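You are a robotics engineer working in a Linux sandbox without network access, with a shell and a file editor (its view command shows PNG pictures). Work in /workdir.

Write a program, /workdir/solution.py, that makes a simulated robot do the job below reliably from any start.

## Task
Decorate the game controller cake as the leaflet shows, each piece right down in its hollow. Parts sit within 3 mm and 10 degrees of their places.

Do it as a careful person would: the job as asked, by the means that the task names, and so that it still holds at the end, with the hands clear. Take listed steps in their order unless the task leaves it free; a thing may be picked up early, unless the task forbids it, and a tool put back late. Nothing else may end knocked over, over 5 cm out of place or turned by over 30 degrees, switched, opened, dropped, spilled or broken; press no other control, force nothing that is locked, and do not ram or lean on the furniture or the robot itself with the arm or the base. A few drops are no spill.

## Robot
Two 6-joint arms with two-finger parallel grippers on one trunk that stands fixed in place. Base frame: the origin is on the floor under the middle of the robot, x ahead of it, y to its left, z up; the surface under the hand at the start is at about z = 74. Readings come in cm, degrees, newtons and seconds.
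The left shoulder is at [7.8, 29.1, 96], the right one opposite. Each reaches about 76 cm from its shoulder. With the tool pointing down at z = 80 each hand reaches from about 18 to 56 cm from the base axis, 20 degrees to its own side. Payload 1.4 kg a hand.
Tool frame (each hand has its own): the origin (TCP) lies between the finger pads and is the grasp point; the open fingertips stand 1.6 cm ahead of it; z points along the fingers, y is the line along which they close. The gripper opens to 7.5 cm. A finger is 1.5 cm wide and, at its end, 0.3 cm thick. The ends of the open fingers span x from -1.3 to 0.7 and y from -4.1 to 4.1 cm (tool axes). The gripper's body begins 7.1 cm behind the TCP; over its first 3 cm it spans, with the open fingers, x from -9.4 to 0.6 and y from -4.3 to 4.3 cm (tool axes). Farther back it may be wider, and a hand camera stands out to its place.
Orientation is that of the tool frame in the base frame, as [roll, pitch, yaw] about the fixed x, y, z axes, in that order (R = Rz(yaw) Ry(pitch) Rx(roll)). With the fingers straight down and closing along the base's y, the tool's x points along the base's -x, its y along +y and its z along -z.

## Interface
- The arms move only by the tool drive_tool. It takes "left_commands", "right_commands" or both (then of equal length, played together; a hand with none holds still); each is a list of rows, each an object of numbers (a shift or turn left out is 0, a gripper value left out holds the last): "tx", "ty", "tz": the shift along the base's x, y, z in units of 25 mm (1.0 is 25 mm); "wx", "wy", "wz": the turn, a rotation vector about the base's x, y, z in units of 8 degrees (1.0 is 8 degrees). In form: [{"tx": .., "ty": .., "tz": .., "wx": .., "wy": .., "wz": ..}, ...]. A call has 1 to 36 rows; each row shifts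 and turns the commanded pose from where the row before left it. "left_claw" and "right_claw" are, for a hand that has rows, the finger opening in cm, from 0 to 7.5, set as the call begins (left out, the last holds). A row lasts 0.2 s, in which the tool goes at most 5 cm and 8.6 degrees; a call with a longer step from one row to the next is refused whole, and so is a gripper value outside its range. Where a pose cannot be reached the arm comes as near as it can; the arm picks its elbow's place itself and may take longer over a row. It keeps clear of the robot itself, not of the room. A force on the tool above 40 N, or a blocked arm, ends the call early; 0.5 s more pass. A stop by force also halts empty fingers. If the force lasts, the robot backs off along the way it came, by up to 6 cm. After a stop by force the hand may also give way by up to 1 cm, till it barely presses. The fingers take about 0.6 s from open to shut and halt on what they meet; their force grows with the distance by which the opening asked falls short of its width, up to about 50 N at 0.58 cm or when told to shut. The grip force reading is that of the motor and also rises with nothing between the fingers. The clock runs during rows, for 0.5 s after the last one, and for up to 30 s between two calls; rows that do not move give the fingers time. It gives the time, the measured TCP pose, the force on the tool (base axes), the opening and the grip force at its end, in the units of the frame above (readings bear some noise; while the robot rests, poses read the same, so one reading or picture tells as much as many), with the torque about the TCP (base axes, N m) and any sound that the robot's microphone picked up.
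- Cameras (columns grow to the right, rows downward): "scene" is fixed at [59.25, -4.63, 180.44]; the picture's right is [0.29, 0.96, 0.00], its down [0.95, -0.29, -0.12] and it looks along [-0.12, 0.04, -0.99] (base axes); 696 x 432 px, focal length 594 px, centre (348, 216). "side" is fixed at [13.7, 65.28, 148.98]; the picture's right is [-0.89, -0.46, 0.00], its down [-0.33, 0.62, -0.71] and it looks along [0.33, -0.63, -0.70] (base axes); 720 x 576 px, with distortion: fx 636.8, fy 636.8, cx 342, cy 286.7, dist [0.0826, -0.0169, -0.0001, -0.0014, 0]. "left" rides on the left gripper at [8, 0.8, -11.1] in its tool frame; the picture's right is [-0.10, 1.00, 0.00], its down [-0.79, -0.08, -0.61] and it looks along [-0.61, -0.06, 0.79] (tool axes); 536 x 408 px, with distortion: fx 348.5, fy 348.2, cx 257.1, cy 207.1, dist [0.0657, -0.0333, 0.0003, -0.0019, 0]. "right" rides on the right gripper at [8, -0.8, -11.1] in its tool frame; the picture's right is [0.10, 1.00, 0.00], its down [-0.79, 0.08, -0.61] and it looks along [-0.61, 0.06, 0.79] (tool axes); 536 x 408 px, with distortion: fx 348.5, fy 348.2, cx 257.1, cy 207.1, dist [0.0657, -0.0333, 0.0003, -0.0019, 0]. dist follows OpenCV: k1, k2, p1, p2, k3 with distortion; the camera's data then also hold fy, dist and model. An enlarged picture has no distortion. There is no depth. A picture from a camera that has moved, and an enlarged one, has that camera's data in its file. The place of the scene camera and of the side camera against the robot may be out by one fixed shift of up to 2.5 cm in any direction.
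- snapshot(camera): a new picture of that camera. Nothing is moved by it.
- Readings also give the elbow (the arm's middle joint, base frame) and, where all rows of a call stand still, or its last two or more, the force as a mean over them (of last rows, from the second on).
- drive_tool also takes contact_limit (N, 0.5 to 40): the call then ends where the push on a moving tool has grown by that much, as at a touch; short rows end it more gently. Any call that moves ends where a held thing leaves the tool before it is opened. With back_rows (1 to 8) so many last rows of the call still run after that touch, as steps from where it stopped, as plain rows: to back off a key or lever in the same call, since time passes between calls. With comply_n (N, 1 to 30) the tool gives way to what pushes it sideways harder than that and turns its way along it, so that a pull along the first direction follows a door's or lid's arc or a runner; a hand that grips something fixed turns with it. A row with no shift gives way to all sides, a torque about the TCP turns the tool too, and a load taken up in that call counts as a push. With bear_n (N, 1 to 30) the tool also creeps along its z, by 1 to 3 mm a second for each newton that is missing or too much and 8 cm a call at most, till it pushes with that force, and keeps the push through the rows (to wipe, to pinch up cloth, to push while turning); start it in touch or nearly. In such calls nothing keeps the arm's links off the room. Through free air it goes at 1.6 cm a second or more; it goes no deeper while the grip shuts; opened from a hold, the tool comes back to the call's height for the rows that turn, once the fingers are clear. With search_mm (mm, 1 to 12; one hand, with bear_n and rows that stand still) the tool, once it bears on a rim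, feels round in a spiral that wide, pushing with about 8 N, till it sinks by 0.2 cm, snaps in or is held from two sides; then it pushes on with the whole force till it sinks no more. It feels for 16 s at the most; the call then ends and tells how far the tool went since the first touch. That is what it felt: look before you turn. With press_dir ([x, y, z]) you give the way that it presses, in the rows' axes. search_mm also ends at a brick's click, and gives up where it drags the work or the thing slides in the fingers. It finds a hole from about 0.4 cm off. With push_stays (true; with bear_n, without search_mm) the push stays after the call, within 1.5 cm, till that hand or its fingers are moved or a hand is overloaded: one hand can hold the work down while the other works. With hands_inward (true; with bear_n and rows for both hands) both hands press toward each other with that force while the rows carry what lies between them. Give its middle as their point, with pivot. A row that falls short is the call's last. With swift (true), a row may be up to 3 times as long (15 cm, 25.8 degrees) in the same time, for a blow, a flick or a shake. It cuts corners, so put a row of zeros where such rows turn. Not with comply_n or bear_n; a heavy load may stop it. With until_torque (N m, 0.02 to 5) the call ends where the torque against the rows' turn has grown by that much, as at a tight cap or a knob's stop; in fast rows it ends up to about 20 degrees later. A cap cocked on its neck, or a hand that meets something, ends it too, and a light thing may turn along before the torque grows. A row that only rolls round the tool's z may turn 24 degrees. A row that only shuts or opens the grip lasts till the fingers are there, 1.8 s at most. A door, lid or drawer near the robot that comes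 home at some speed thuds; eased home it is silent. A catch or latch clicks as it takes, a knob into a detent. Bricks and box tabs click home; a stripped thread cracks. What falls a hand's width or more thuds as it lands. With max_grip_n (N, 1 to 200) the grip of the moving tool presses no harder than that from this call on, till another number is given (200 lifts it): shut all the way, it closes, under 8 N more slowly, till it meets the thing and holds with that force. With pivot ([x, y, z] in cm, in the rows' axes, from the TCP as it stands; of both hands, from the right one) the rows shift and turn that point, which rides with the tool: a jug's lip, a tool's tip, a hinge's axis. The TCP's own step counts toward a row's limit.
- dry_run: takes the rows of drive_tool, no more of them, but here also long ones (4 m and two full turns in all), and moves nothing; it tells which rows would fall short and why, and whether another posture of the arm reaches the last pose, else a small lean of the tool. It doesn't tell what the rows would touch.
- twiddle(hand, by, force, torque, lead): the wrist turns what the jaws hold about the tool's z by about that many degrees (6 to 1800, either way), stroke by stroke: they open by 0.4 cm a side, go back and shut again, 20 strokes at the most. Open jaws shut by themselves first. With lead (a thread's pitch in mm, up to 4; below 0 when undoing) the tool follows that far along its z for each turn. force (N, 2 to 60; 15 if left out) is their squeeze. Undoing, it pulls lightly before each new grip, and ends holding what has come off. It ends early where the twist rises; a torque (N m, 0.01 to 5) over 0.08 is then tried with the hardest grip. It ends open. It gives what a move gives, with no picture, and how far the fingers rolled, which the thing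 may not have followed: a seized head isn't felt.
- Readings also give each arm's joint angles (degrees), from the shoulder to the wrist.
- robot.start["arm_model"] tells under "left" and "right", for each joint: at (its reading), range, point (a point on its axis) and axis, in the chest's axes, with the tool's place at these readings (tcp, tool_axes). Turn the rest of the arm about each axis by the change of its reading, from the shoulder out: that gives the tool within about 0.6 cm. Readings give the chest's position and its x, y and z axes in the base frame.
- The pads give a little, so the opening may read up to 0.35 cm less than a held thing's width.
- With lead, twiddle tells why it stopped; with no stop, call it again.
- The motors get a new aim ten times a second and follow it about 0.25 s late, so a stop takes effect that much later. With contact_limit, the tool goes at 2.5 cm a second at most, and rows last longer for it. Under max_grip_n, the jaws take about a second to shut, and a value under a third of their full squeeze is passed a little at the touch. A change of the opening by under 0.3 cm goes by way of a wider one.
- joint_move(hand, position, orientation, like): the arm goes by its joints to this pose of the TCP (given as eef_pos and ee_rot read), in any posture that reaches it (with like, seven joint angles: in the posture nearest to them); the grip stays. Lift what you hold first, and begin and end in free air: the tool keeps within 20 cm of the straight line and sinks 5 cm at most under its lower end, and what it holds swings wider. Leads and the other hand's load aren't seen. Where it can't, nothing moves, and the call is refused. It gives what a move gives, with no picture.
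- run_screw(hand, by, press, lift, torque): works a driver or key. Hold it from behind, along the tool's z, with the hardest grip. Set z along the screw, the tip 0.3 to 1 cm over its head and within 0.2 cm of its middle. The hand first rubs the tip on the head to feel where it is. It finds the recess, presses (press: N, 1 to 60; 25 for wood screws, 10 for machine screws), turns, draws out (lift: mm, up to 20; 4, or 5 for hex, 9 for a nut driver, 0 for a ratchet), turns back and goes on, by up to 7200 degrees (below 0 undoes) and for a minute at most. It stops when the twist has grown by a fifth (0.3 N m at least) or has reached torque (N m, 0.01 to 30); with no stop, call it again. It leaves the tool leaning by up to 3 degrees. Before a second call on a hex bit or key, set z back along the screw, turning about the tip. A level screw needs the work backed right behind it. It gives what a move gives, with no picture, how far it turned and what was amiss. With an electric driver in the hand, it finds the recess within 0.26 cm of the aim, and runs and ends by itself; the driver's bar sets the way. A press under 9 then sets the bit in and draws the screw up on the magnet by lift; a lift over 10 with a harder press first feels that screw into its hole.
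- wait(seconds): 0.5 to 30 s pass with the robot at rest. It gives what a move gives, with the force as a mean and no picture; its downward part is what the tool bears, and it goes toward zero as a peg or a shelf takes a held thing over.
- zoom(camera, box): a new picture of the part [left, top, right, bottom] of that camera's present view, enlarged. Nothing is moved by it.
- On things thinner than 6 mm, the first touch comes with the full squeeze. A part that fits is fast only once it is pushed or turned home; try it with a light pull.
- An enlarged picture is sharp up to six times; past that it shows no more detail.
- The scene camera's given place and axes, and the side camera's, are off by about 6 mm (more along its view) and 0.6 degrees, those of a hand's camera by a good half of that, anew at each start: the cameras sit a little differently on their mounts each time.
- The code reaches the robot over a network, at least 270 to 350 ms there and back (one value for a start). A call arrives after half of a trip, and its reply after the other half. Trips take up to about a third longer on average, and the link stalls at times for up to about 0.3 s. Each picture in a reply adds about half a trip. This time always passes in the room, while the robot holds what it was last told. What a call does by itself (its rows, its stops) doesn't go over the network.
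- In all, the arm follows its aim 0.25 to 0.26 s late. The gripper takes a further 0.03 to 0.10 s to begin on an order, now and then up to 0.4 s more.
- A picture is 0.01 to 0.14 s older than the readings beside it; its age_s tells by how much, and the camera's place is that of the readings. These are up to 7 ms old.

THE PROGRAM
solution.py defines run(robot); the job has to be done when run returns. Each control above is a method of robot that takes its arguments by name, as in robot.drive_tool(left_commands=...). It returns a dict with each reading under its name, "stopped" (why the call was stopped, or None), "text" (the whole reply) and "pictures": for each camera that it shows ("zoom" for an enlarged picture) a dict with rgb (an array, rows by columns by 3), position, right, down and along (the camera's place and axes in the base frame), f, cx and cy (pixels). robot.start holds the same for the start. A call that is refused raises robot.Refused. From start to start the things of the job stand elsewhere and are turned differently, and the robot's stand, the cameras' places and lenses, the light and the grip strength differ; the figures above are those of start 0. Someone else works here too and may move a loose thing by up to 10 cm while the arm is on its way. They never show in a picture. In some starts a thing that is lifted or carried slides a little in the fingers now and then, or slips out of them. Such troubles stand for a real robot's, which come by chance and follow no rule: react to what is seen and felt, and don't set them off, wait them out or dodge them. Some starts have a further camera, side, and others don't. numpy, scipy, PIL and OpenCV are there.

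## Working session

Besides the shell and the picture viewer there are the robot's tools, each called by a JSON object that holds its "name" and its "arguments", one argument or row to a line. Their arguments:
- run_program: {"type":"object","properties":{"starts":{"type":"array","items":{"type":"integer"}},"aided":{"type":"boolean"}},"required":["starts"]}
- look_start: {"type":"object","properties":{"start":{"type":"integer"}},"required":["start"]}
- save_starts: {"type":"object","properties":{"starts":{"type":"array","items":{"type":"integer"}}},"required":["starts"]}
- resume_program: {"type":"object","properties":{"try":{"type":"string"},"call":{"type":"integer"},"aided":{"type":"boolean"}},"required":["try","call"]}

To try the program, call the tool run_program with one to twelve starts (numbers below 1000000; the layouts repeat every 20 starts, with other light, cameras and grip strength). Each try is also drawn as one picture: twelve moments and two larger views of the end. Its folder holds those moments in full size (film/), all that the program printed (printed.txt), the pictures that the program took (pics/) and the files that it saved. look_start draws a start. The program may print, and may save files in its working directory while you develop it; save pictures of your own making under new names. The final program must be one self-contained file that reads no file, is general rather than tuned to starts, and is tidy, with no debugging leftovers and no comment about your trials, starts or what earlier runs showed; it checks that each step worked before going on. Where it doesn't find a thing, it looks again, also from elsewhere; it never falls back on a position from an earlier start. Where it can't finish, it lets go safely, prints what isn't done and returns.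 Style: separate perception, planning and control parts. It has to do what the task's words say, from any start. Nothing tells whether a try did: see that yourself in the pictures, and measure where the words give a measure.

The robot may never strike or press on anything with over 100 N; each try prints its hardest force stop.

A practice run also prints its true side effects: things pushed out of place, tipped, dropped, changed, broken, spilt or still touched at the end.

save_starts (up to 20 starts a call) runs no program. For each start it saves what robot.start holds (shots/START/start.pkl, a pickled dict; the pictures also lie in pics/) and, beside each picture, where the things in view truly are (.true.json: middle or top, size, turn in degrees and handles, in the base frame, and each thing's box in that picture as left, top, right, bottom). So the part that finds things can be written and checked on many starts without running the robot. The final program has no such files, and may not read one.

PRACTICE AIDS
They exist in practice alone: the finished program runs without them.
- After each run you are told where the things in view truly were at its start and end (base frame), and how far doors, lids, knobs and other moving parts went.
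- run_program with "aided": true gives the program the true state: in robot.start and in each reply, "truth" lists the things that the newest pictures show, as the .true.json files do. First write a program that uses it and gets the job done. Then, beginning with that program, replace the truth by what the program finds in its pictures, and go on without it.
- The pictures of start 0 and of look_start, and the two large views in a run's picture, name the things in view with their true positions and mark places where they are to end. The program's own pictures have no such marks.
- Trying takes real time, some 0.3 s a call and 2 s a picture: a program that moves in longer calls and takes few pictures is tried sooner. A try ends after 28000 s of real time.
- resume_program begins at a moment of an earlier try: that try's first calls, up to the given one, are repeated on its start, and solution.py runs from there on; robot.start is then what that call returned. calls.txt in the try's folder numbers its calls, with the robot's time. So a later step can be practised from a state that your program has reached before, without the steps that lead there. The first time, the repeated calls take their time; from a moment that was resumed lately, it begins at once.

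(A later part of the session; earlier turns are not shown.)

View /workdir/view/m0.png

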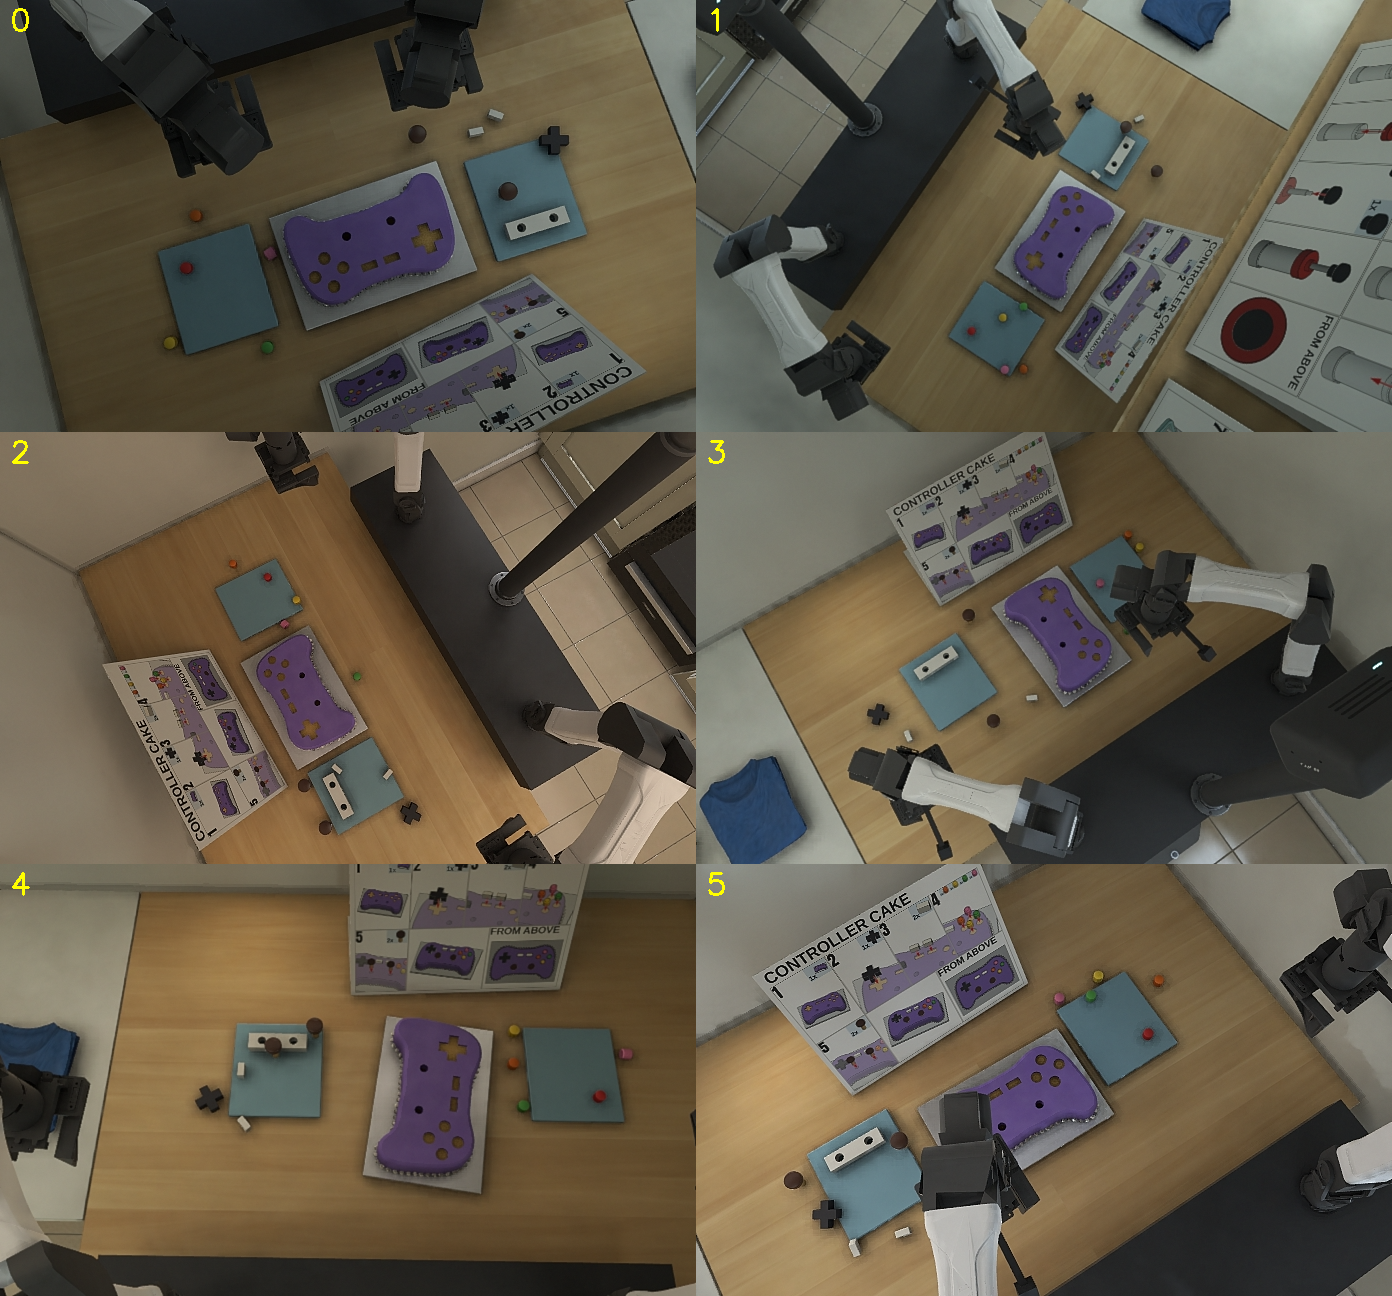

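View /workdir/view/m1.png

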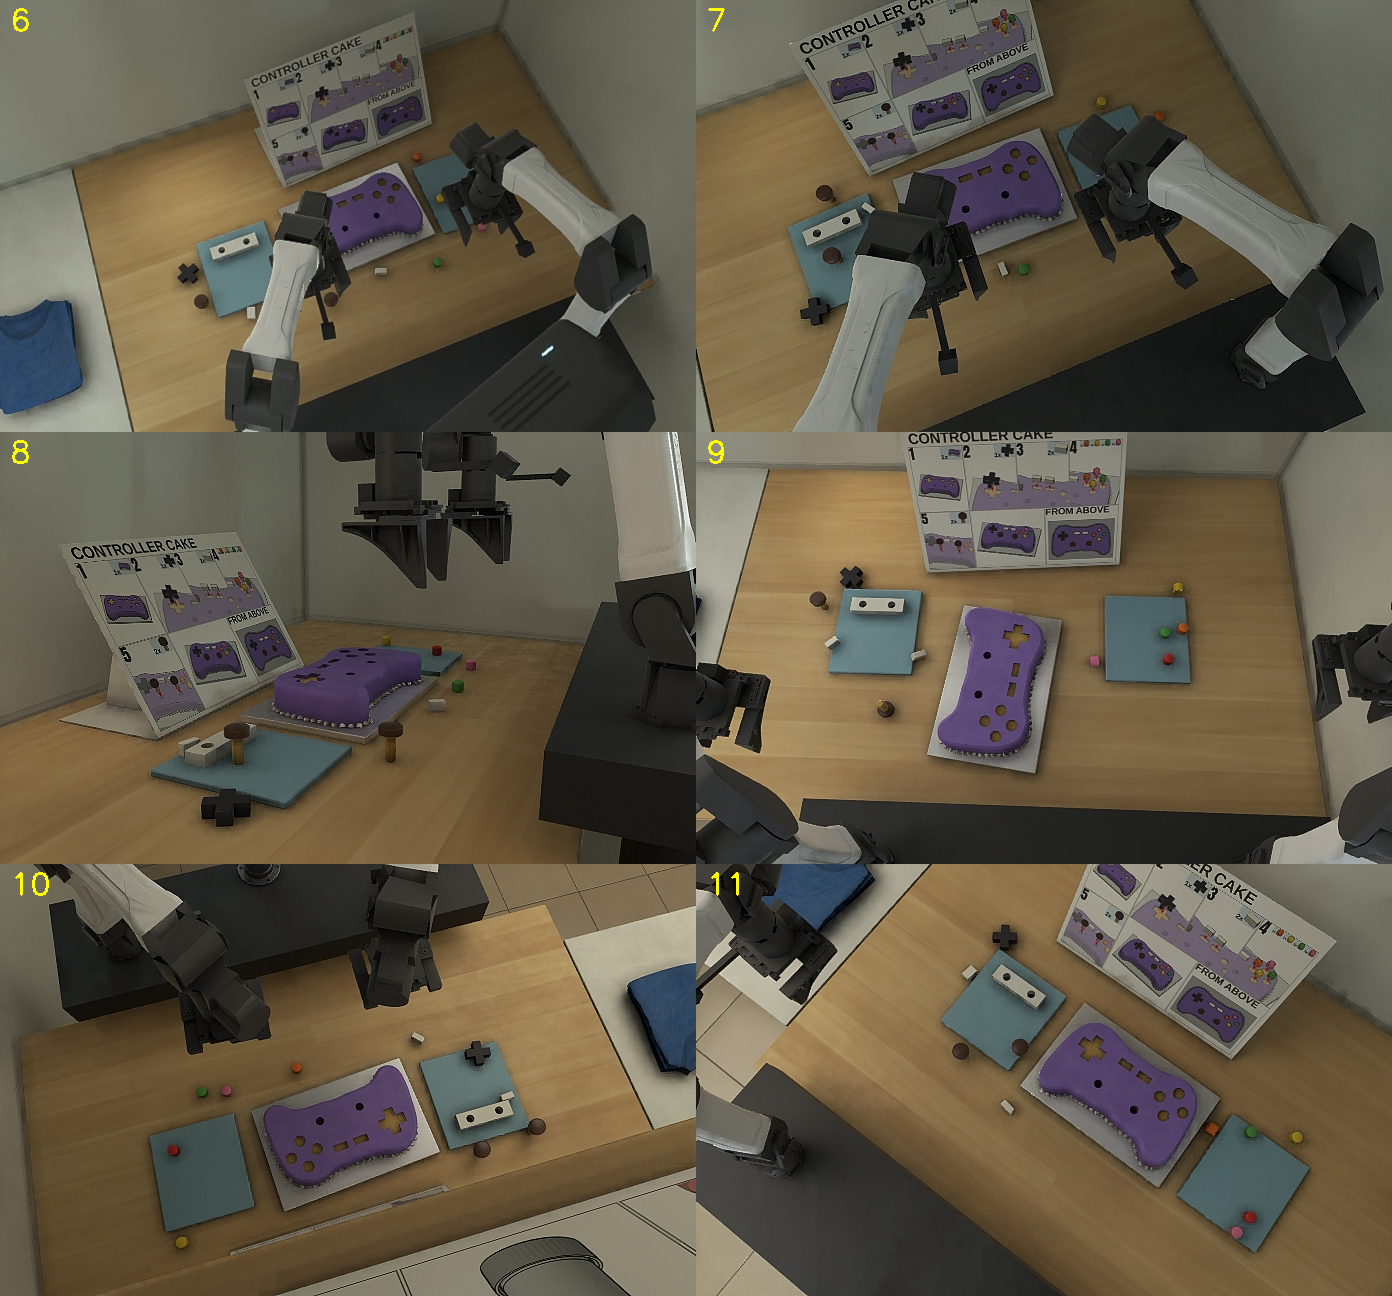

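View /workdir/view/m2.png

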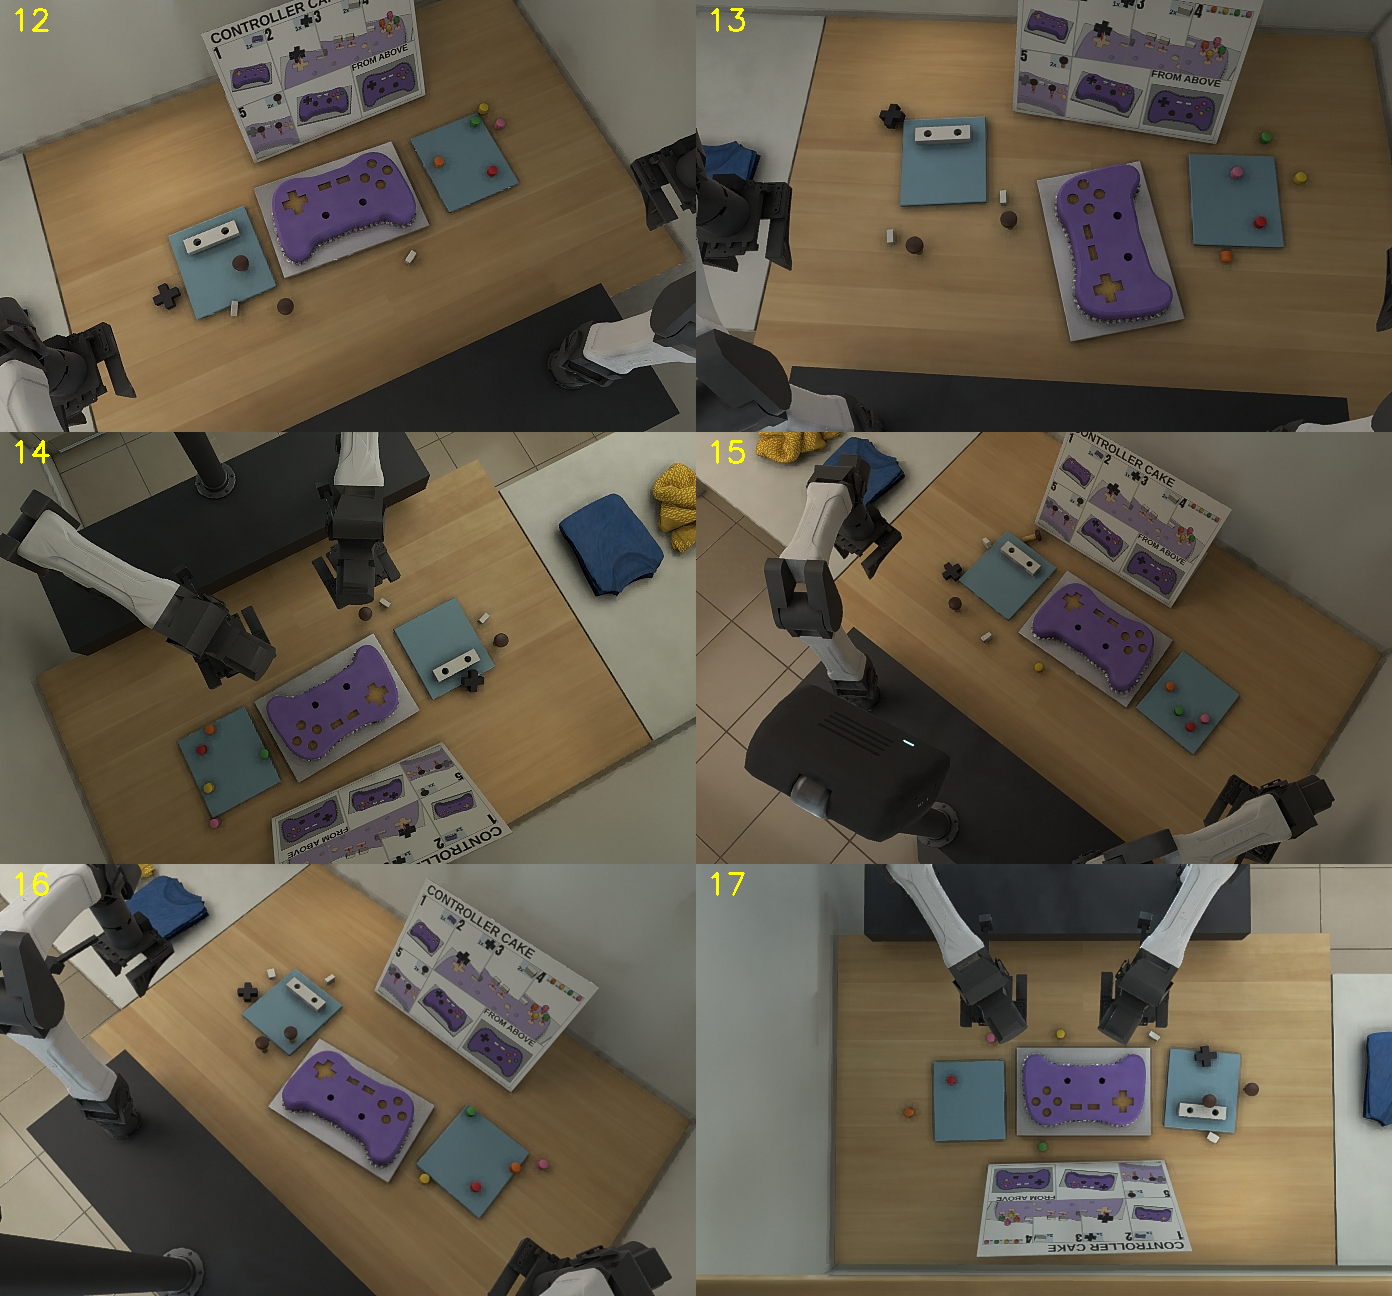

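```bash
cd /workdir; cat > solution.py <<'EOF'
import numpy as np, cv2, pickle
def proj(p, P):
    d=np.array(P,float)-p['position']
    z=d@p['along']
    return np.array([p['cx']+p['f']*(d@p['right'])/z,p['cy']+p['f']*(d@p['down'])/z])
def run(robot):
    s=robot.start
    print(s.keys())
    print(s.get('truth'))
    for cam in ('scene','side'):
        p=s['pictures'][cam]
        for P,r in (([77,2,88],26),([52,2,79],18),([50,32,76],18),([50,-28,76],18)):
            c=proj(p,P); R=r*p['f']/((np.array(P)-p['position'])@p['along'])
            h,w=p['rgb'].shape[:2]
            box=[max(0,c[0]-R),max(0,c[1]-R*.7),min(w,c[0]+R),min(h,c[1]+R*.7)]
            try:
                z=robot.zoom(camera=cam,box=[int(b) for b in box])
                q=z['pictures']['zoom']
                print(box,q['rgb'].shape,{k:v for k,v in q.items() if k!='rgb'},z['text'])
            except Exception as e: print(e)
EOF
```

```text
(no output)
```

{"name": "run_program", "arguments": {
  "starts": [9],
  "aided": true
}}

```text
start 9: the program ran to its end; ended at 4 s after 8 calls; force stops 0; side effects: none; picture: runs/003_start9/film.png
truly, at the start (base frame, cm): controller cake middle [40.4, 13.5, 77.0], turned 172.0 degrees; pink sugar button middle [46.0, -5.7, 75.0], turned 5.0 degrees; green sugar button middle [52.2, -20.1, 75.9], turned -171.0 degrees; yellow sugar button middle [63.1, -23.5, 75.0], turned 86.0 degrees; orange sugar button middle [53.3, -23.8, 75.9], turned -111.0 degrees; sugar cross middle [63.7, 46.7, 74.9], turned -35.0 degrees; sugar bar middle [47.9, 47.7, 75.9], turned -47.0 degrees; chocolate thumb stick middle [56.7, 51.4, 76.4], turned -128.0 degrees; sugar bar middle [46.0, 29.9, 75.4], turned -56.0 degrees; chocolate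 thumb stick middle [34.7, 35.1, 76.4], turned -145.0 degrees; red sugar button middle [46.5, -20.5, 75.9], turned 90.0 degrees; stick board middle [51.5, 39.5, 75.4], turned -90.0 degrees; button board middle [51.5, -16.5, 74.5], turned -90.0 degrees
truly, at the end (base frame, cm): controller cake middle [40.4, 13.5, 77.0], turned 172.0 degrees; pink sugar button middle [46.0, -5.7, 75.0], turned 5.0 degrees; green sugar button middle [52.2, -20.1, 75.9], turned -171.0 degrees; yellow sugar button middle [63.1, -23.5, 75.0], turned 86.0 degrees; orange sugar button middle [53.3, -23.8, 75.9], turned -111.0 degrees; sugar cross middle [63.7, 46.7, 74.9], turned -35.0 degrees; sugar bar middle [47.9, 47.7, 75.9], turned -47.0 degrees; chocolate thumb stick middle [56.7, 51.4, 76.4], turned -128.0 degrees; sugar bar middle [46.0, 29.9, 75.4], turned -56.0 degrees; chocolate thumb stick middle [34.7, 35.1, 76.4], turned -145.0 degrees; red sugar button middle [46.5, -20.5, 75.9], turned 90.0 degrees; stick board middle [51.5, 39.5, 75.4], turned -90.0 degrees; button board middle [51.5, -16.5, 74.5], turned -90.0 degrees
oat64(117.67139015799404), np.float64(136.26548761706763), np.float64(293.0721432864024), np.float64(259.0460148069535)] (432, 696, 3) {'position': array([  8.44,   1.06, 179.93]), 'right': array([ 0.0395, -0.9992,  0.    ]), 'down': array([-0.9363, -0.037 , -0.3492]), 'along': array([ 0.3489,  0.0138, -0.937 ]), 'f': 1921.8, 'cx': 850.2, 'cy': 281.0, 'age_s': 0.085} 3.51 times; it has an f, cx and cy of its own
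[np.float64(410.23090672505737), np.float64(146.56999655530802), np.float64(586.9344016297711), np.float64(270.26244298860763)] (432, 696, 3) {'position': array([  8.44,   1.06, 179.93]), 'right': array([ 0.0395, -0.9992,  0.    ]), 'down': array([-0.9363, -0.037 , -0.3492]), 'along': array([ 0.3489,  0.0138, -0.937 ]), 'f': 1906.3, 'cx': -174.6, 'cy': 243.9, 'age_s': 0.043} 3.48 times; it has an f, cx and cy of its own
[0, np.float64(130.7305743768228), np.float64(282.4149431241048), np.float64(337.63430394351235)] (579, 720, 3) {'position': array([ 54.95,  70.96, 158.95]), 'right': array([-0.9762,  0.2169,  0.    ]), 'down': array([ 0.1759,  0.7919, -0.5848]), 'along': array([-0.1268, -0.5708, -0.8112]), 'f': 1417.3, 'cx': 877.3, 'cy': 428.6, 'age_s': 0.068} 2.65 times; it has an f, cx and cy of its own
[np.float64(188.14928007596154), np.float64(179.41766888224993), np.float64(372.2936152741818), np.float64(308.31870352100407)] (579, 720, 3) {'position': array([ 54.95,  70.96, 158.95]), 'right': array([-0.9762,  0.2169,  0.    ]), 'down': array([ 0.1759,  0.7919, -0.5848]), 'along': array([-0.1268, -0.5708, -0.8112]), 'f': 2108.1, 'cx': 601.9, 'cy': 458.7, 'age_s': 0.095} 3.94 times; it has an f, cx and cy of its own
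[np.float64(213.71264526138452), np.float64(311.5408285266891), np.float64(427.344562215848), np.float64(461.08317039481346)] (579, 720, 3) {'position': array([ 54.95,  70.96, 158.95]), 'right': array([-0.9762,  0.2169,  0.    ]), 'down': array([ 0.1759,  0.7919, -0.5848]), 'along': array([-0.1268, -0.5708, -0.8112]), 'f': 1807.6, 'cx': 433.1, 'cy': -43.5, 'age_s': 0.082} 3.38 times; it has an f, cx and cy of its own
[np.float64(193.06279541273048), np.float64(100.3664650826778), np.float64(347.88212832500244), np.float64(208.73999812126817)] (579, 720, 3) {'position': array([ 54.95,  70.96, 158.95]), 'right': array([-0.9762,  0.2169,  0.    ]), 'down': array([ 0.1759,  0.7919, -0.5848]), 'along': array([-0.1268, -0.5708, -0.8112]), 'f': 2524.2, 'cx': 696.3, 'cy': 909.2, 'age_s': 0.059} 4.72 times; it has an f, cx and cy of its own
```

```bash
cd /workdir; ls runs/003_start9 runs/003_start9/*/; head -c 1500 runs/003_start9/printed.txt; cat runs/003_start9/calls.txt
```

```text
runs/003_start9:
calls.txt
film
film.png
pics
printed.txt
solution.py

runs/003_start9/film/:
00_0s.png
01_0s.png
02_0s.png
03_0s.png
04_0s.png
05_0s.png
06_4s.png
07_4s.png
08_4s.png
09_4s.png
10_4s.png
11_4s.png

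runs/003_start9/pics/:
000_left.json
000_left.png
000_right.json
000_right.png
000_scene.json
000_scene.png
000_side.json
000_side.png
001_zoom.json
001_zoom.png
002_zoom.json
002_zoom.png
003_zoom.json
003_zoom.png
004_zoom.json
004_zoom.png
005_zoom.json
005_zoom.png
006_zoom.json
006_zoom.png
007_zoom.json
007_zoom.png
008_zoom.json
008_zoom.png
dict_keys(['stopped', 'text', 'time', 'left_eef_pos', 'left_ee_rot', 'left_wrist_force', 'left_torque', 'left_gripper_width', 'left_finger_force', 'left_joint angles', 'left_elbow', 'right_eef_pos', 'right_ee_rot', 'right_wrist_force', 'right_torque', 'right_gripper_width', 'right_finger_force', 'right_joint angles', 'right_elbow', 'chest position', 'chest axes', 'truth', 'pictures', 'arm_model'])
[{'name': 'controller cake', 'centre': [40.4, 13.5, 77.0], 'size': [32.0, 21.0, 6.0], 'yaw': 172.0, 'tilt': 0, 'foot_top_z': [74.0, 80.0]}, {'name': 'pink sugar button', 'centre': [46.0, -5.7, 75.0], 'size': [2.0, 2.0, 1.9], 'yaw': 5.0, 'tilt': 90, 'foot_top_z': [73.6, 76.4]}, {'name': 'green sugar button', 'centre': [52.2, -20.1, 75.9], 'size': [2.0, 2.0, 1.9], 'yaw': -171.0, 'tilt': 0, 'foot_top_z': [75.0, 76.9]}, {'name': 'yellow sugar button', 'centre': [63.1, -23.5, 75.0], 'size': [2.0, 2.0, 1.9], 'yaw': 86.0, 'tilt': 90, 'foot_top_z': [73.8, 76.2]}, {'name': 'orange sugar button', 'centre': [53.3, -23.8, 75.9], 'size': [2.0, 2.0, 1.9], 'yaw': -111.0, 'tilt': 0, 'foot_top_z': [75.0, 76.9]}, {'name': 'sugar cross', 'centre': [63.7, 46.7, 74.9], 'size': [5.0, 5.0, 1.8], 'yaw': -35.0, 'tilt': 0, 'foot_top_z': [74.0, 75.8]}, {'name': 'sugar bar', 'centre': [47.9, 47.7, 75.9], 'size': [2.6, 1.2, 1.8], 'yaw': -47.0, 'tilt': 0, 'foot_top_z': [75.0, 76.8]}, {'name': 'chocolate thumb stick', 'centre': [56.7, 51.4, 76.4], 'size': [3.2, 3.2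, 4.9], 'yaw': -128.0, 'tilt': 0, 'foot_top_z': [1 0.3 s zoom
2 0.8 s zoom
3 1.3 s zoom
4 1.8 s zoom
5 2.3 s zoom
6 2.9 s zoom
7 3.4 s zoom
8 3.9 s zoom
```

View /workdir/runs/003_start9/film.png

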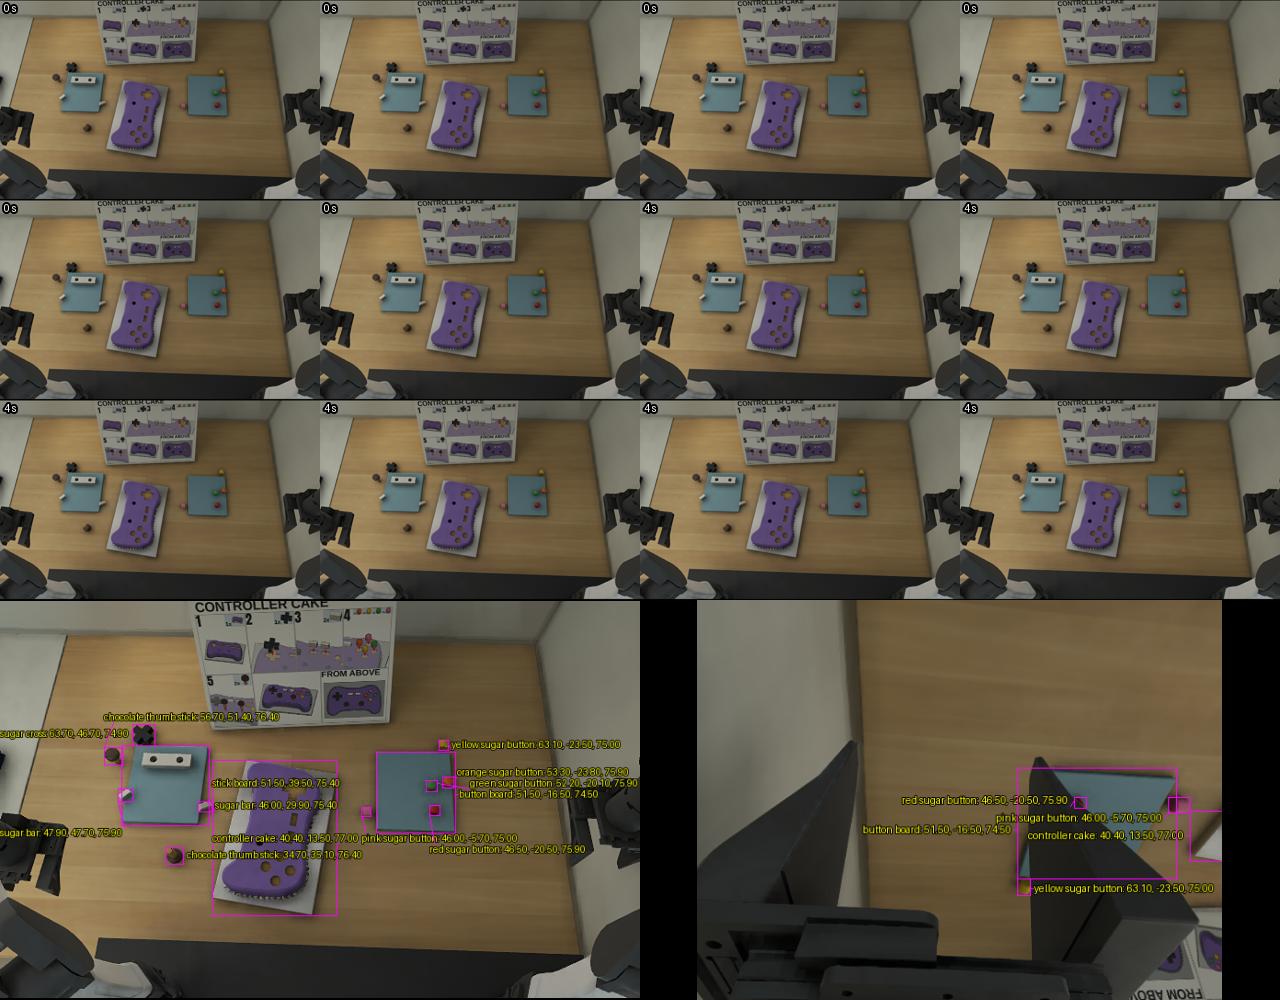

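```bash
cd /workdir; python3 -c "
import cv2,numpy as np
a=[cv2.imread(f'runs/003_start9/pics/00{i}_zoom.png') for i in range(1,9)]
a=[cv2.copyMakeBorder(x,0,580-x.shape[0] if i>3 else 0,0,720-x.shape[1],0) for i,x in enumerate(a)]
cv2.imwrite('view/a.png',np.vstack([np.hstack(a[0:2]),np.hstack(a[2:4])]))
cv2.imwrite('view/b.png',np.vstack([np.hstack(a[4:6]),np.hstack(a[6:8])]))
"
```

```text
(no output)
```

View /workdir/view/a.png

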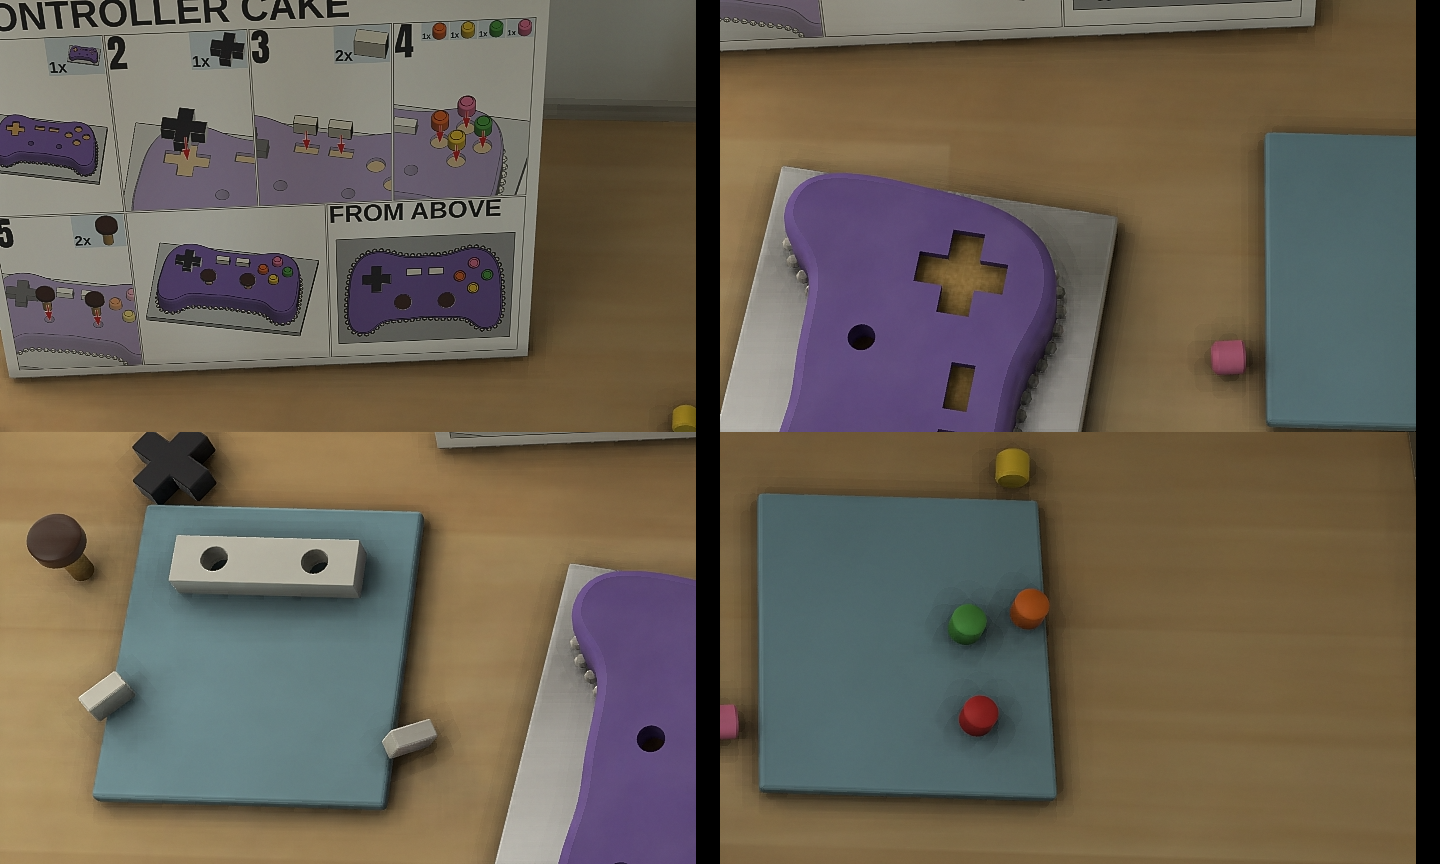

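View /workdir/view/b.png

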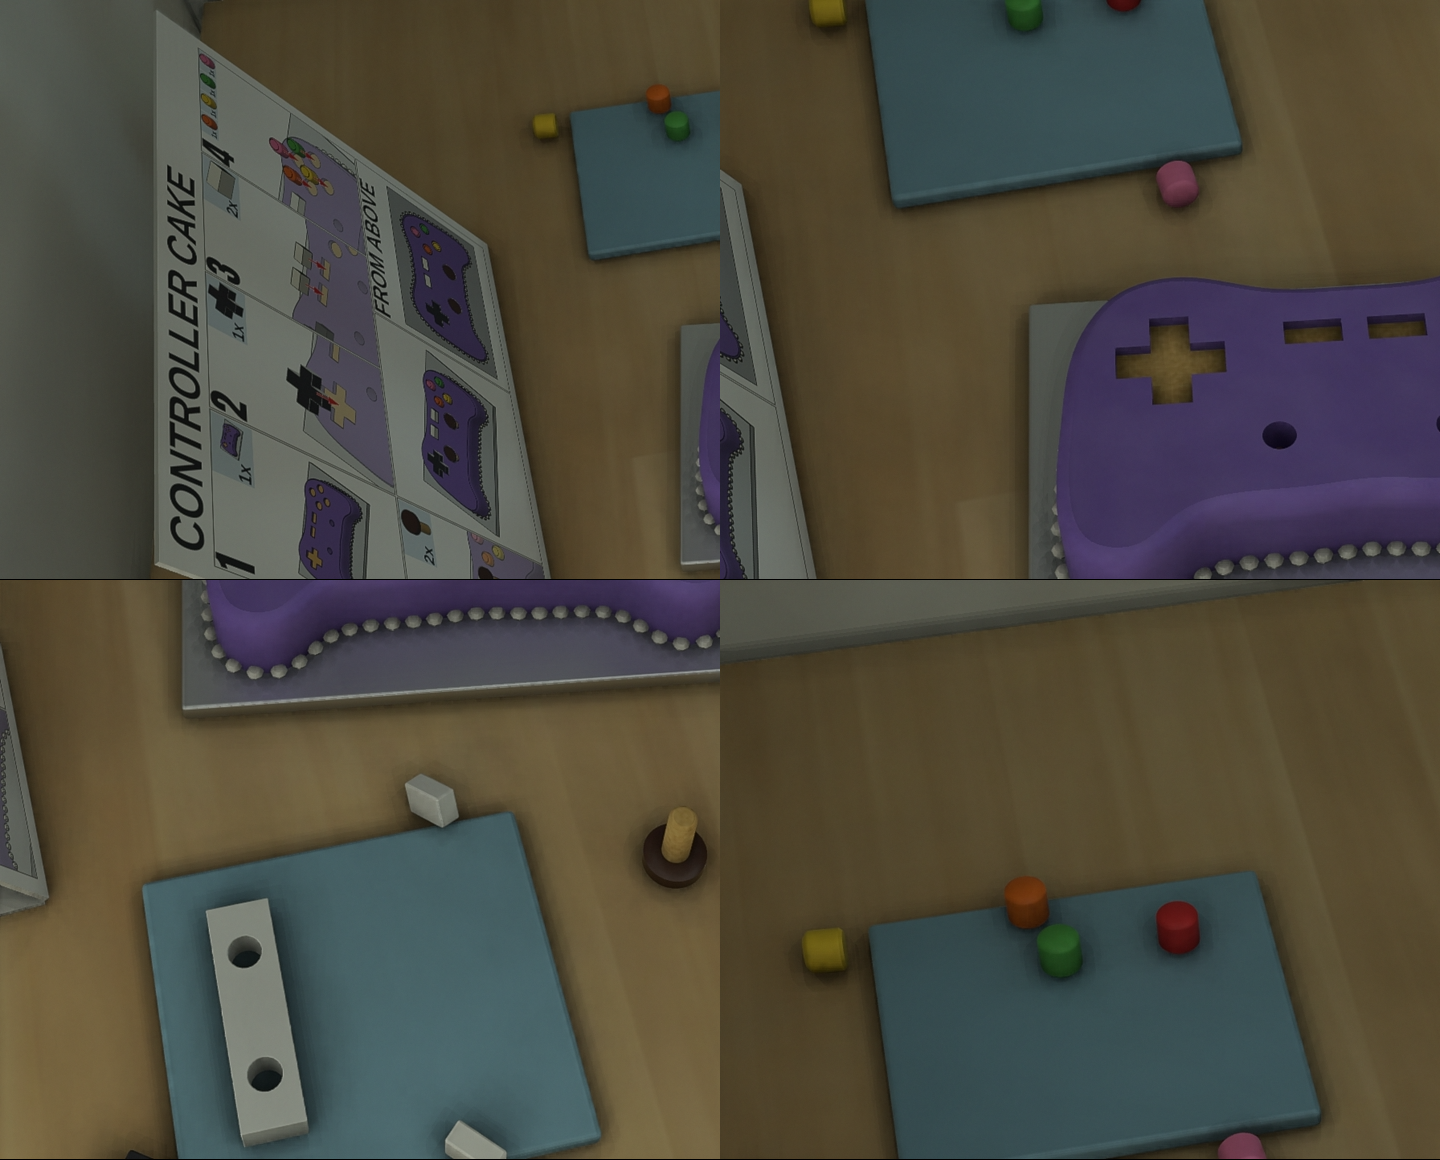

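```bash
cd /workdir; cat > solution.py <<'EOF'
import numpy as np, cv2, pickle, time
from scipy.spatial.transform import Rotation as Rot
LOG=[]
def strip(r):
    return {k:(v if k!='pictures' else {c:{a:b for a,b in p.items() if a!='rgb'} for c,p in v.items()}) for k,v in r.items()}
def run(robot):
    s=robot.start
    def call(name,**kw):
        t=time.time()
        r=getattr(robot,name)(**kw)
        LOG.append((name,kw,strip(r)))
        print(name,{k:v for k,v in kw.items() if 'commands' not in k},'real',round(time.time()-t,2),list(r.get('pictures',{})))
        print('   ',r['text'].replace('\n',' | ')[:900])
        return r
    def rows(d,w=(0,0,0),n=8,z=0):
        return [dict(tx=d[0]/2.5/n,ty=d[1]/2.5/n,tz=d[2]/2.5/n,wx=w[0]/8/n,wy=w[1]/8/n,wz=w[2]/8/n)]*n+[{}]*z
    r=call('drive_tool',left_commands=rows([10,0,-5]))
    r=call('drive_tool',left_commands=rows([0,0,0],n=3),left_claw=4)
    r=call('drive_tool',left_commands=rows([0,0,0],n=3),left_claw=2)
    call('zoom',camera='left',box=[180,100,340,220])
    r=call('drive_tool',left_commands=rows([0,0,0],n=3),left_claw=0)
    call('zoom',camera='left',box=[180,100,340,220])
    call('zoom',camera='side',box=[200,200,460,400])
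    call('wait',seconds=1)
    call('dry_run',left_commands=rows([30,0,0]))
    for i in range(6):
        r=call('drive_tool',left_commands=rows([0.1,0,0],n=1))
    for i in range(6):
        r=call('drive_tool',left_commands=rows([0,0.1,0],n=1))
    r=call('joint_move',hand='left',position=[50,10,86],orientation=[180,25,150])
    call('snapshot',camera='left')
    call('snapshot',camera='side')
    pickle.dump(LOG,open('log.pkl','wb'))
EOF
python3 -c "
import pickle,numpy as np,cv2
out=[]
for i in range(20):
    s=pickle.load(open(f'shots/{i}/start.pkl','rb'))
    p=s['pictures']['side']; print(i,p['position'],p['along'],p['f'],p['rgb'].shape, s['pictures']['left']['f'],s['pictures']['left']['rgb'].shape,s['pictures']['left'].get('dist'))
    out.append(cv2.resize(p['rgb'],(400,320),interpolation=cv2.INTER_AREA))
cv2.imwrite('view/a.png',np.vstack([np.hstack(out[j:j+5]) for j in range(0,20,5)])[...,::-1])
"
```

```text
0 [ 13.7   65.28 148.98] [ 0.3302 -0.6306 -0.7023] 636.8 (576, 720, 3) 348.5 (408, 536, 3) [ 0.0657 -0.0333  0.0003 -0.0019  0.    ]
1 [-10.89  96.28 214.47] [ 0.3232 -0.5587 -0.7638] 796.4 (576, 720, 3) 348.5 (408, 536, 3) [ 0.0657 -0.0333  0.0003 -0.0019  0.    ]
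2 [-14.25  71.63 114.11] [ 0.6057 -0.7377 -0.2983] 794.2 (576, 720, 3) 348.5 (408, 536, 3) [ 0.0657 -0.0333  0.0003 -0.0019  0.    ]
3 [ 48.9  105.96 180.19] [-0.0603 -0.6737 -0.7365] 762.4 (576, 720, 3) 348.5 (408, 536, 3) [ 0.0657 -0.0333  0.0003 -0.0019  0.    ]
4 [ 26.98  94.37 178.76] [ 0.1017 -0.6947 -0.7121] 796.4 (576, 720, 3) 348.5 (408, 536, 3) [ 0.0657 -0.0333  0.0003 -0.0019  0.    ]
5 [ 31.72  84.57 189.3 ] [ 0.0763 -0.5961 -0.7993] 730.9 (576, 720, 3) 348.5 (408, 536, 3) [ 0.0657 -0.0333  0.0003 -0.0019  0.    ]
6 [ 80.88  64.48 139.47] [-0.3941 -0.6531 -0.6466] 661.1 (576, 720, 3) 348.5 (408, 536, 3) [ 0.0657 -0.0333  0.0003 -0.0019  0.    ]
7 [ 53.61  98.24 168.35] [-0.0987 -0.7446 -0.6602] 796.4 (576, 720, 3) 348.5 (408, 536, 3) [ 0.0657 -0.0333  0.0003 -0.0019  0.    ]
8 [ 51.02  78.87 149.92] [-0.091  -0.6804 -0.7272] 607.1 (576, 720, 3) 348.5 (408, 536, 3) [ 0.0657 -0.0333  0.0003 -0.0019  0.    ]
9 [ 54.95  70.96 158.95] [-0.1268 -0.5708 -0.8112] 535.0 (576, 720, 3) 348.5 (408, 536, 3) [ 0.0657 -0.0333  0.0003 -0.0019  0.    ]
10 [ -6.19  10.22 209.4 ] [ 0.4243 -0.0348 -0.9048] 796.4 (576, 720, 3) 348.5 (408, 536, 3) [ 0.0657 -0.0333  0.0003 -0.0019  0.    ]
11 [ 58.26  63.89 153.48] [-0.1776 -0.6404 -0.7472] 642.0 (576, 720, 3) 348.5 (408, 536, 3) [ 0.0657 -0.0333  0.0003 -0.0019  0.    ]
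12 [ 60.25  73.53 137.04] [-0.1638 -0.7924 -0.5875] 651.2 (576, 720, 3) 348.5 (408, 536, 3) [ 0.0657 -0.0333  0.0003 -0.0019  0.    ]
13 [ 53.46 -38.33 177.49] [-0.101   0.2634 -0.9594] 600.6 (576, 720, 3) 348.5 (408, 536, 3) [ 0.0657 -0.0333  0.0003 -0.0019  0.    ]
14 [ 21.52  68.7  150.27] [ 0.2736 -0.6427 -0.7156] 678.2 (576, 720, 3) 348.5 (408, 536, 3) [ 0.0657 -0.0333  0.0003 -0.0019  0.    ]
15 [ 69.08  46.45 165.82] [-0.3011 -0.4149 -0.8586] 599.5 (576, 720, 3) 348.5 (408, 536, 3) [ 0.0657 -0.0333  0.0003 -0.0019  0.    ]
16 [ 51.9   78.02 141.94] [-0.0789 -0.7531 -0.6532] 584.0 (576, 720, 3) 348.5 (408, 536, 3) [ 0.0657 -0.0333  0.0003 -0.0019  0.    ]
17 [ 16.65  67.78 154.41] [ 0.2749 -0.5965 -0.754 ] 727.3 (576, 720, 3) 348.5 (408, 536, 3) [ 0.0657 -0.0333  0.0003 -0.0019  0.    ]
18 [ 35.22  60.72 149.67] [ 0.2089 -0.6167 -0.7589] 558.1 (576, 720, 3) 348.5 (408, 536, 3) [ 0.0657 -0.0333  0.0003 -0.0019  0.    ]
19 [ 70.47  63.39 160.91] [-0.2247 -0.5452 -0.8076] 576.0 (576, 720, 3) 348.5 (408, 536, 3) [ 0.0657 -0.0333  0.0003 -0.0019  0.    ]
```

{"name": "run_program", "arguments": {
  "starts": [0],
  "aided": true
}}

```text
start 0: the program ran to its end; ended at 26 s after 24 calls; force stops 0; side effects: none; picture: runs/004_start0/film.png
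truly, at the start (base frame, cm): controller cake middle [52.2, 2.0, 77.0], turned -88.0 degrees; pink sugar button middle [48.4, -15.7, 75.0], turned -161.0 degrees; green sugar button middle [63.9, -20.9, 75.0], turned -156.0 degrees; yellow sugar button middle [58.1, -36.9, 75.0], turned 138.0 degrees; orange sugar button middle [37.9, -26.6, 75.0], turned 19.0 degrees; sugar cross middle [44.3, 38.8, 75.9], turned -108.0 degrees; sugar bar middle [38.4, 26.1, 74.9], turned 84.0 degrees; chocolate thumb stick middle [50.8, 26.9, 77.4], turned -21.0 degrees; sugar bar middle [36.5, 30.6, 74.9], turned -129.0 degrees; chocolate thumb stick middle [36.3, 15.3, 76.4], turned 73.0 degrees; red sugar button middle [46.5, -30.5, 75.9], turned 90.0 degrees; stick board middle [52.5, 30.7, 75.4], turned -90.0 degrees; button board middle [51.5, -26.5, 74.5], turned -90.0 degrees
truly, at the end (base frame, cm): controller cake middle [52.2, 2.0, 77.0], turned -88.0 degrees; pink sugar button middle [48.4, -15.7, 75.0], turned -161.0 degrees; green sugar button middle [63.9, -20.9, 75.0], turned -156.0 degrees; yellow sugar button middle [58.1, -36.9, 75.0], turned 138.0 degrees; orange sugar button middle [37.9, -26.6, 75.0], turned 19.0 degrees; sugar cross middle [44.3, 38.8, 75.9], turned -108.0 degrees; sugar bar middle [38.4, 26.1, 74.9], turned 84.0 degrees; chocolate thumb stick middle [50.8, 26.9, 77.4], turned -21.0 degrees; sugar bar middle [36.5, 30.6, 74.9], turned -129.0 degrees; chocolate thumb stick middle [36.3, 15.3, 76.4], turned 73.0 degrees; stick board middle [52.5, 30.7, 75.4], turned -90.0 degrees; cake leaflet middle [78.5, 8.2, 87.3], turned -81.0 degrees; red sugar button middle [46.5, -30.5, 75.9], turned 90.0 degrees; button board middle [51.5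, -26.5, 74.5], turned -90.0 degrees
.92] | left_ee_rot: [-180.0, 0.5, -179.9] | left_wrist_force: [-6.5, 0.8, -1.1] | left_torque: [0.0, -0.05, 0.06] | left_gripper_width: 0.0 | left_finger_force: 38.8 | left_joint angles: [20.4, 30.7, 0.0, 76.9, 71.9, 90.2, 20.4] | left_elbow: [20.61, 24.64, 118.58] | right_eef_pos: [29.9, -14.62, 101.06] | right_ee_rot: [179.6, -0.2, -179.5] | right_wrist_force: [-0.6, -0.4, -0.7] | right_torque: [0.03, 0.02, 0.01] | right_gripper_width: 7.51 | right_finger_force: 0.1 | right_joint angles: [28.3, 11.3, 0.0, 85.1, 83.5, 89.5, 27.9] | right_elbow: [12.27, -26.76, 121.84] | left joints allow a turn about the tool's z of: [140.0, -100.0] | chest position: [0.01, 0.01, 96.01] | chest axes: [[1.0, 0.0, 0.0], [0.0, 1.0, 0.0], [0.0, 0.0, 1.0]]
drive_tool {} real 0.63 []
    time: 23.8 | left_eef_pos: [39.98, 15.95, 92.92] | left_ee_rot: [-180.0, 0.5, -179.9] | left_wrist_force: [-6.6, 0.7, -2.4] | left_torque: [0.0, -0.02, 0.07] | left_gripper_width: 0.0 | left_finger_force: 38.8 | left_joint angles: [20.2, 30.8, 0.0, 76.9, 71.9, 90.2, 20.3] | left_elbow: [20.61, 24.64, 118.58] | right_eef_pos: [29.9, -14.62, 101.06] | right_ee_rot: [179.6, -0.2, -179.5] | right_wrist_force: [-1.0, 0.1, 0.8] | right_torque: [0.0, 0.0, 0.0] | right_gripper_width: 7.51 | right_finger_force: 0.0 | right_joint angles: [28.3, 11.3, 0.0, 85.1, 83.5, 89.5, 27.9] | right_elbow: [12.27, -26.76, 121.84] | left joints allow a turn about the tool's z of: [140.0, -100.0] | chest position: [0.01, 0.01, 96.01] | chest axes: [[1.0, 0.0, 0.0], [0.0, 1.0, 0.0], [0.0, 0.0, 1.0]]
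joint_move {'hand': 'left', 'position': [50, 10, 86], 'orientation': [180, 25, 150]} real 0.79 []
    time: 25.1 | left_eef_pos: [48.38, 10.77, 86.33] | left_ee_rot: [-178.9, 20.8, 154.3] | left_wrist_force: [0.3, -0.5, 2.6] | left_torque: [0.11, 0.1, 0.09] | left_gripper_width: 0.0 | left_finger_force: 38.3 | left_joint angles: [24.0, 36.8, 0.0, 82.6, 39.9, 88.3, -1.6] | left_elbow: [21.95, 22.72, 117.26] | right_eef_pos: [29.9, -14.62, 101.06] | right_ee_rot: [179.6, -0.2, -179.5] | right_wrist_force: [0.2, 0.7, -0.6] | right_torque: [-0.03, 0.02, -0.03] | right_gripper_width: 7.51 | right_finger_force: 0.0 | right_joint angles: [28.3, 11.3, 0.0, 85.1, 83.5, 89.5, 27.9] | right_elbow: [12.27, -26.76, 121.84] | chest position: [0.01, 0.01, 96.01] | chest axes: [[1.0, 0.0, 0.0], [0.0, 1.0, 0.0], [0.0, 0.0, 1.0]]
snapshot {'camera': 'left'} real 1.25 ['left']
    taken
snapshot {'camera': 'side'} real 1.74 ['side']
    taken
```

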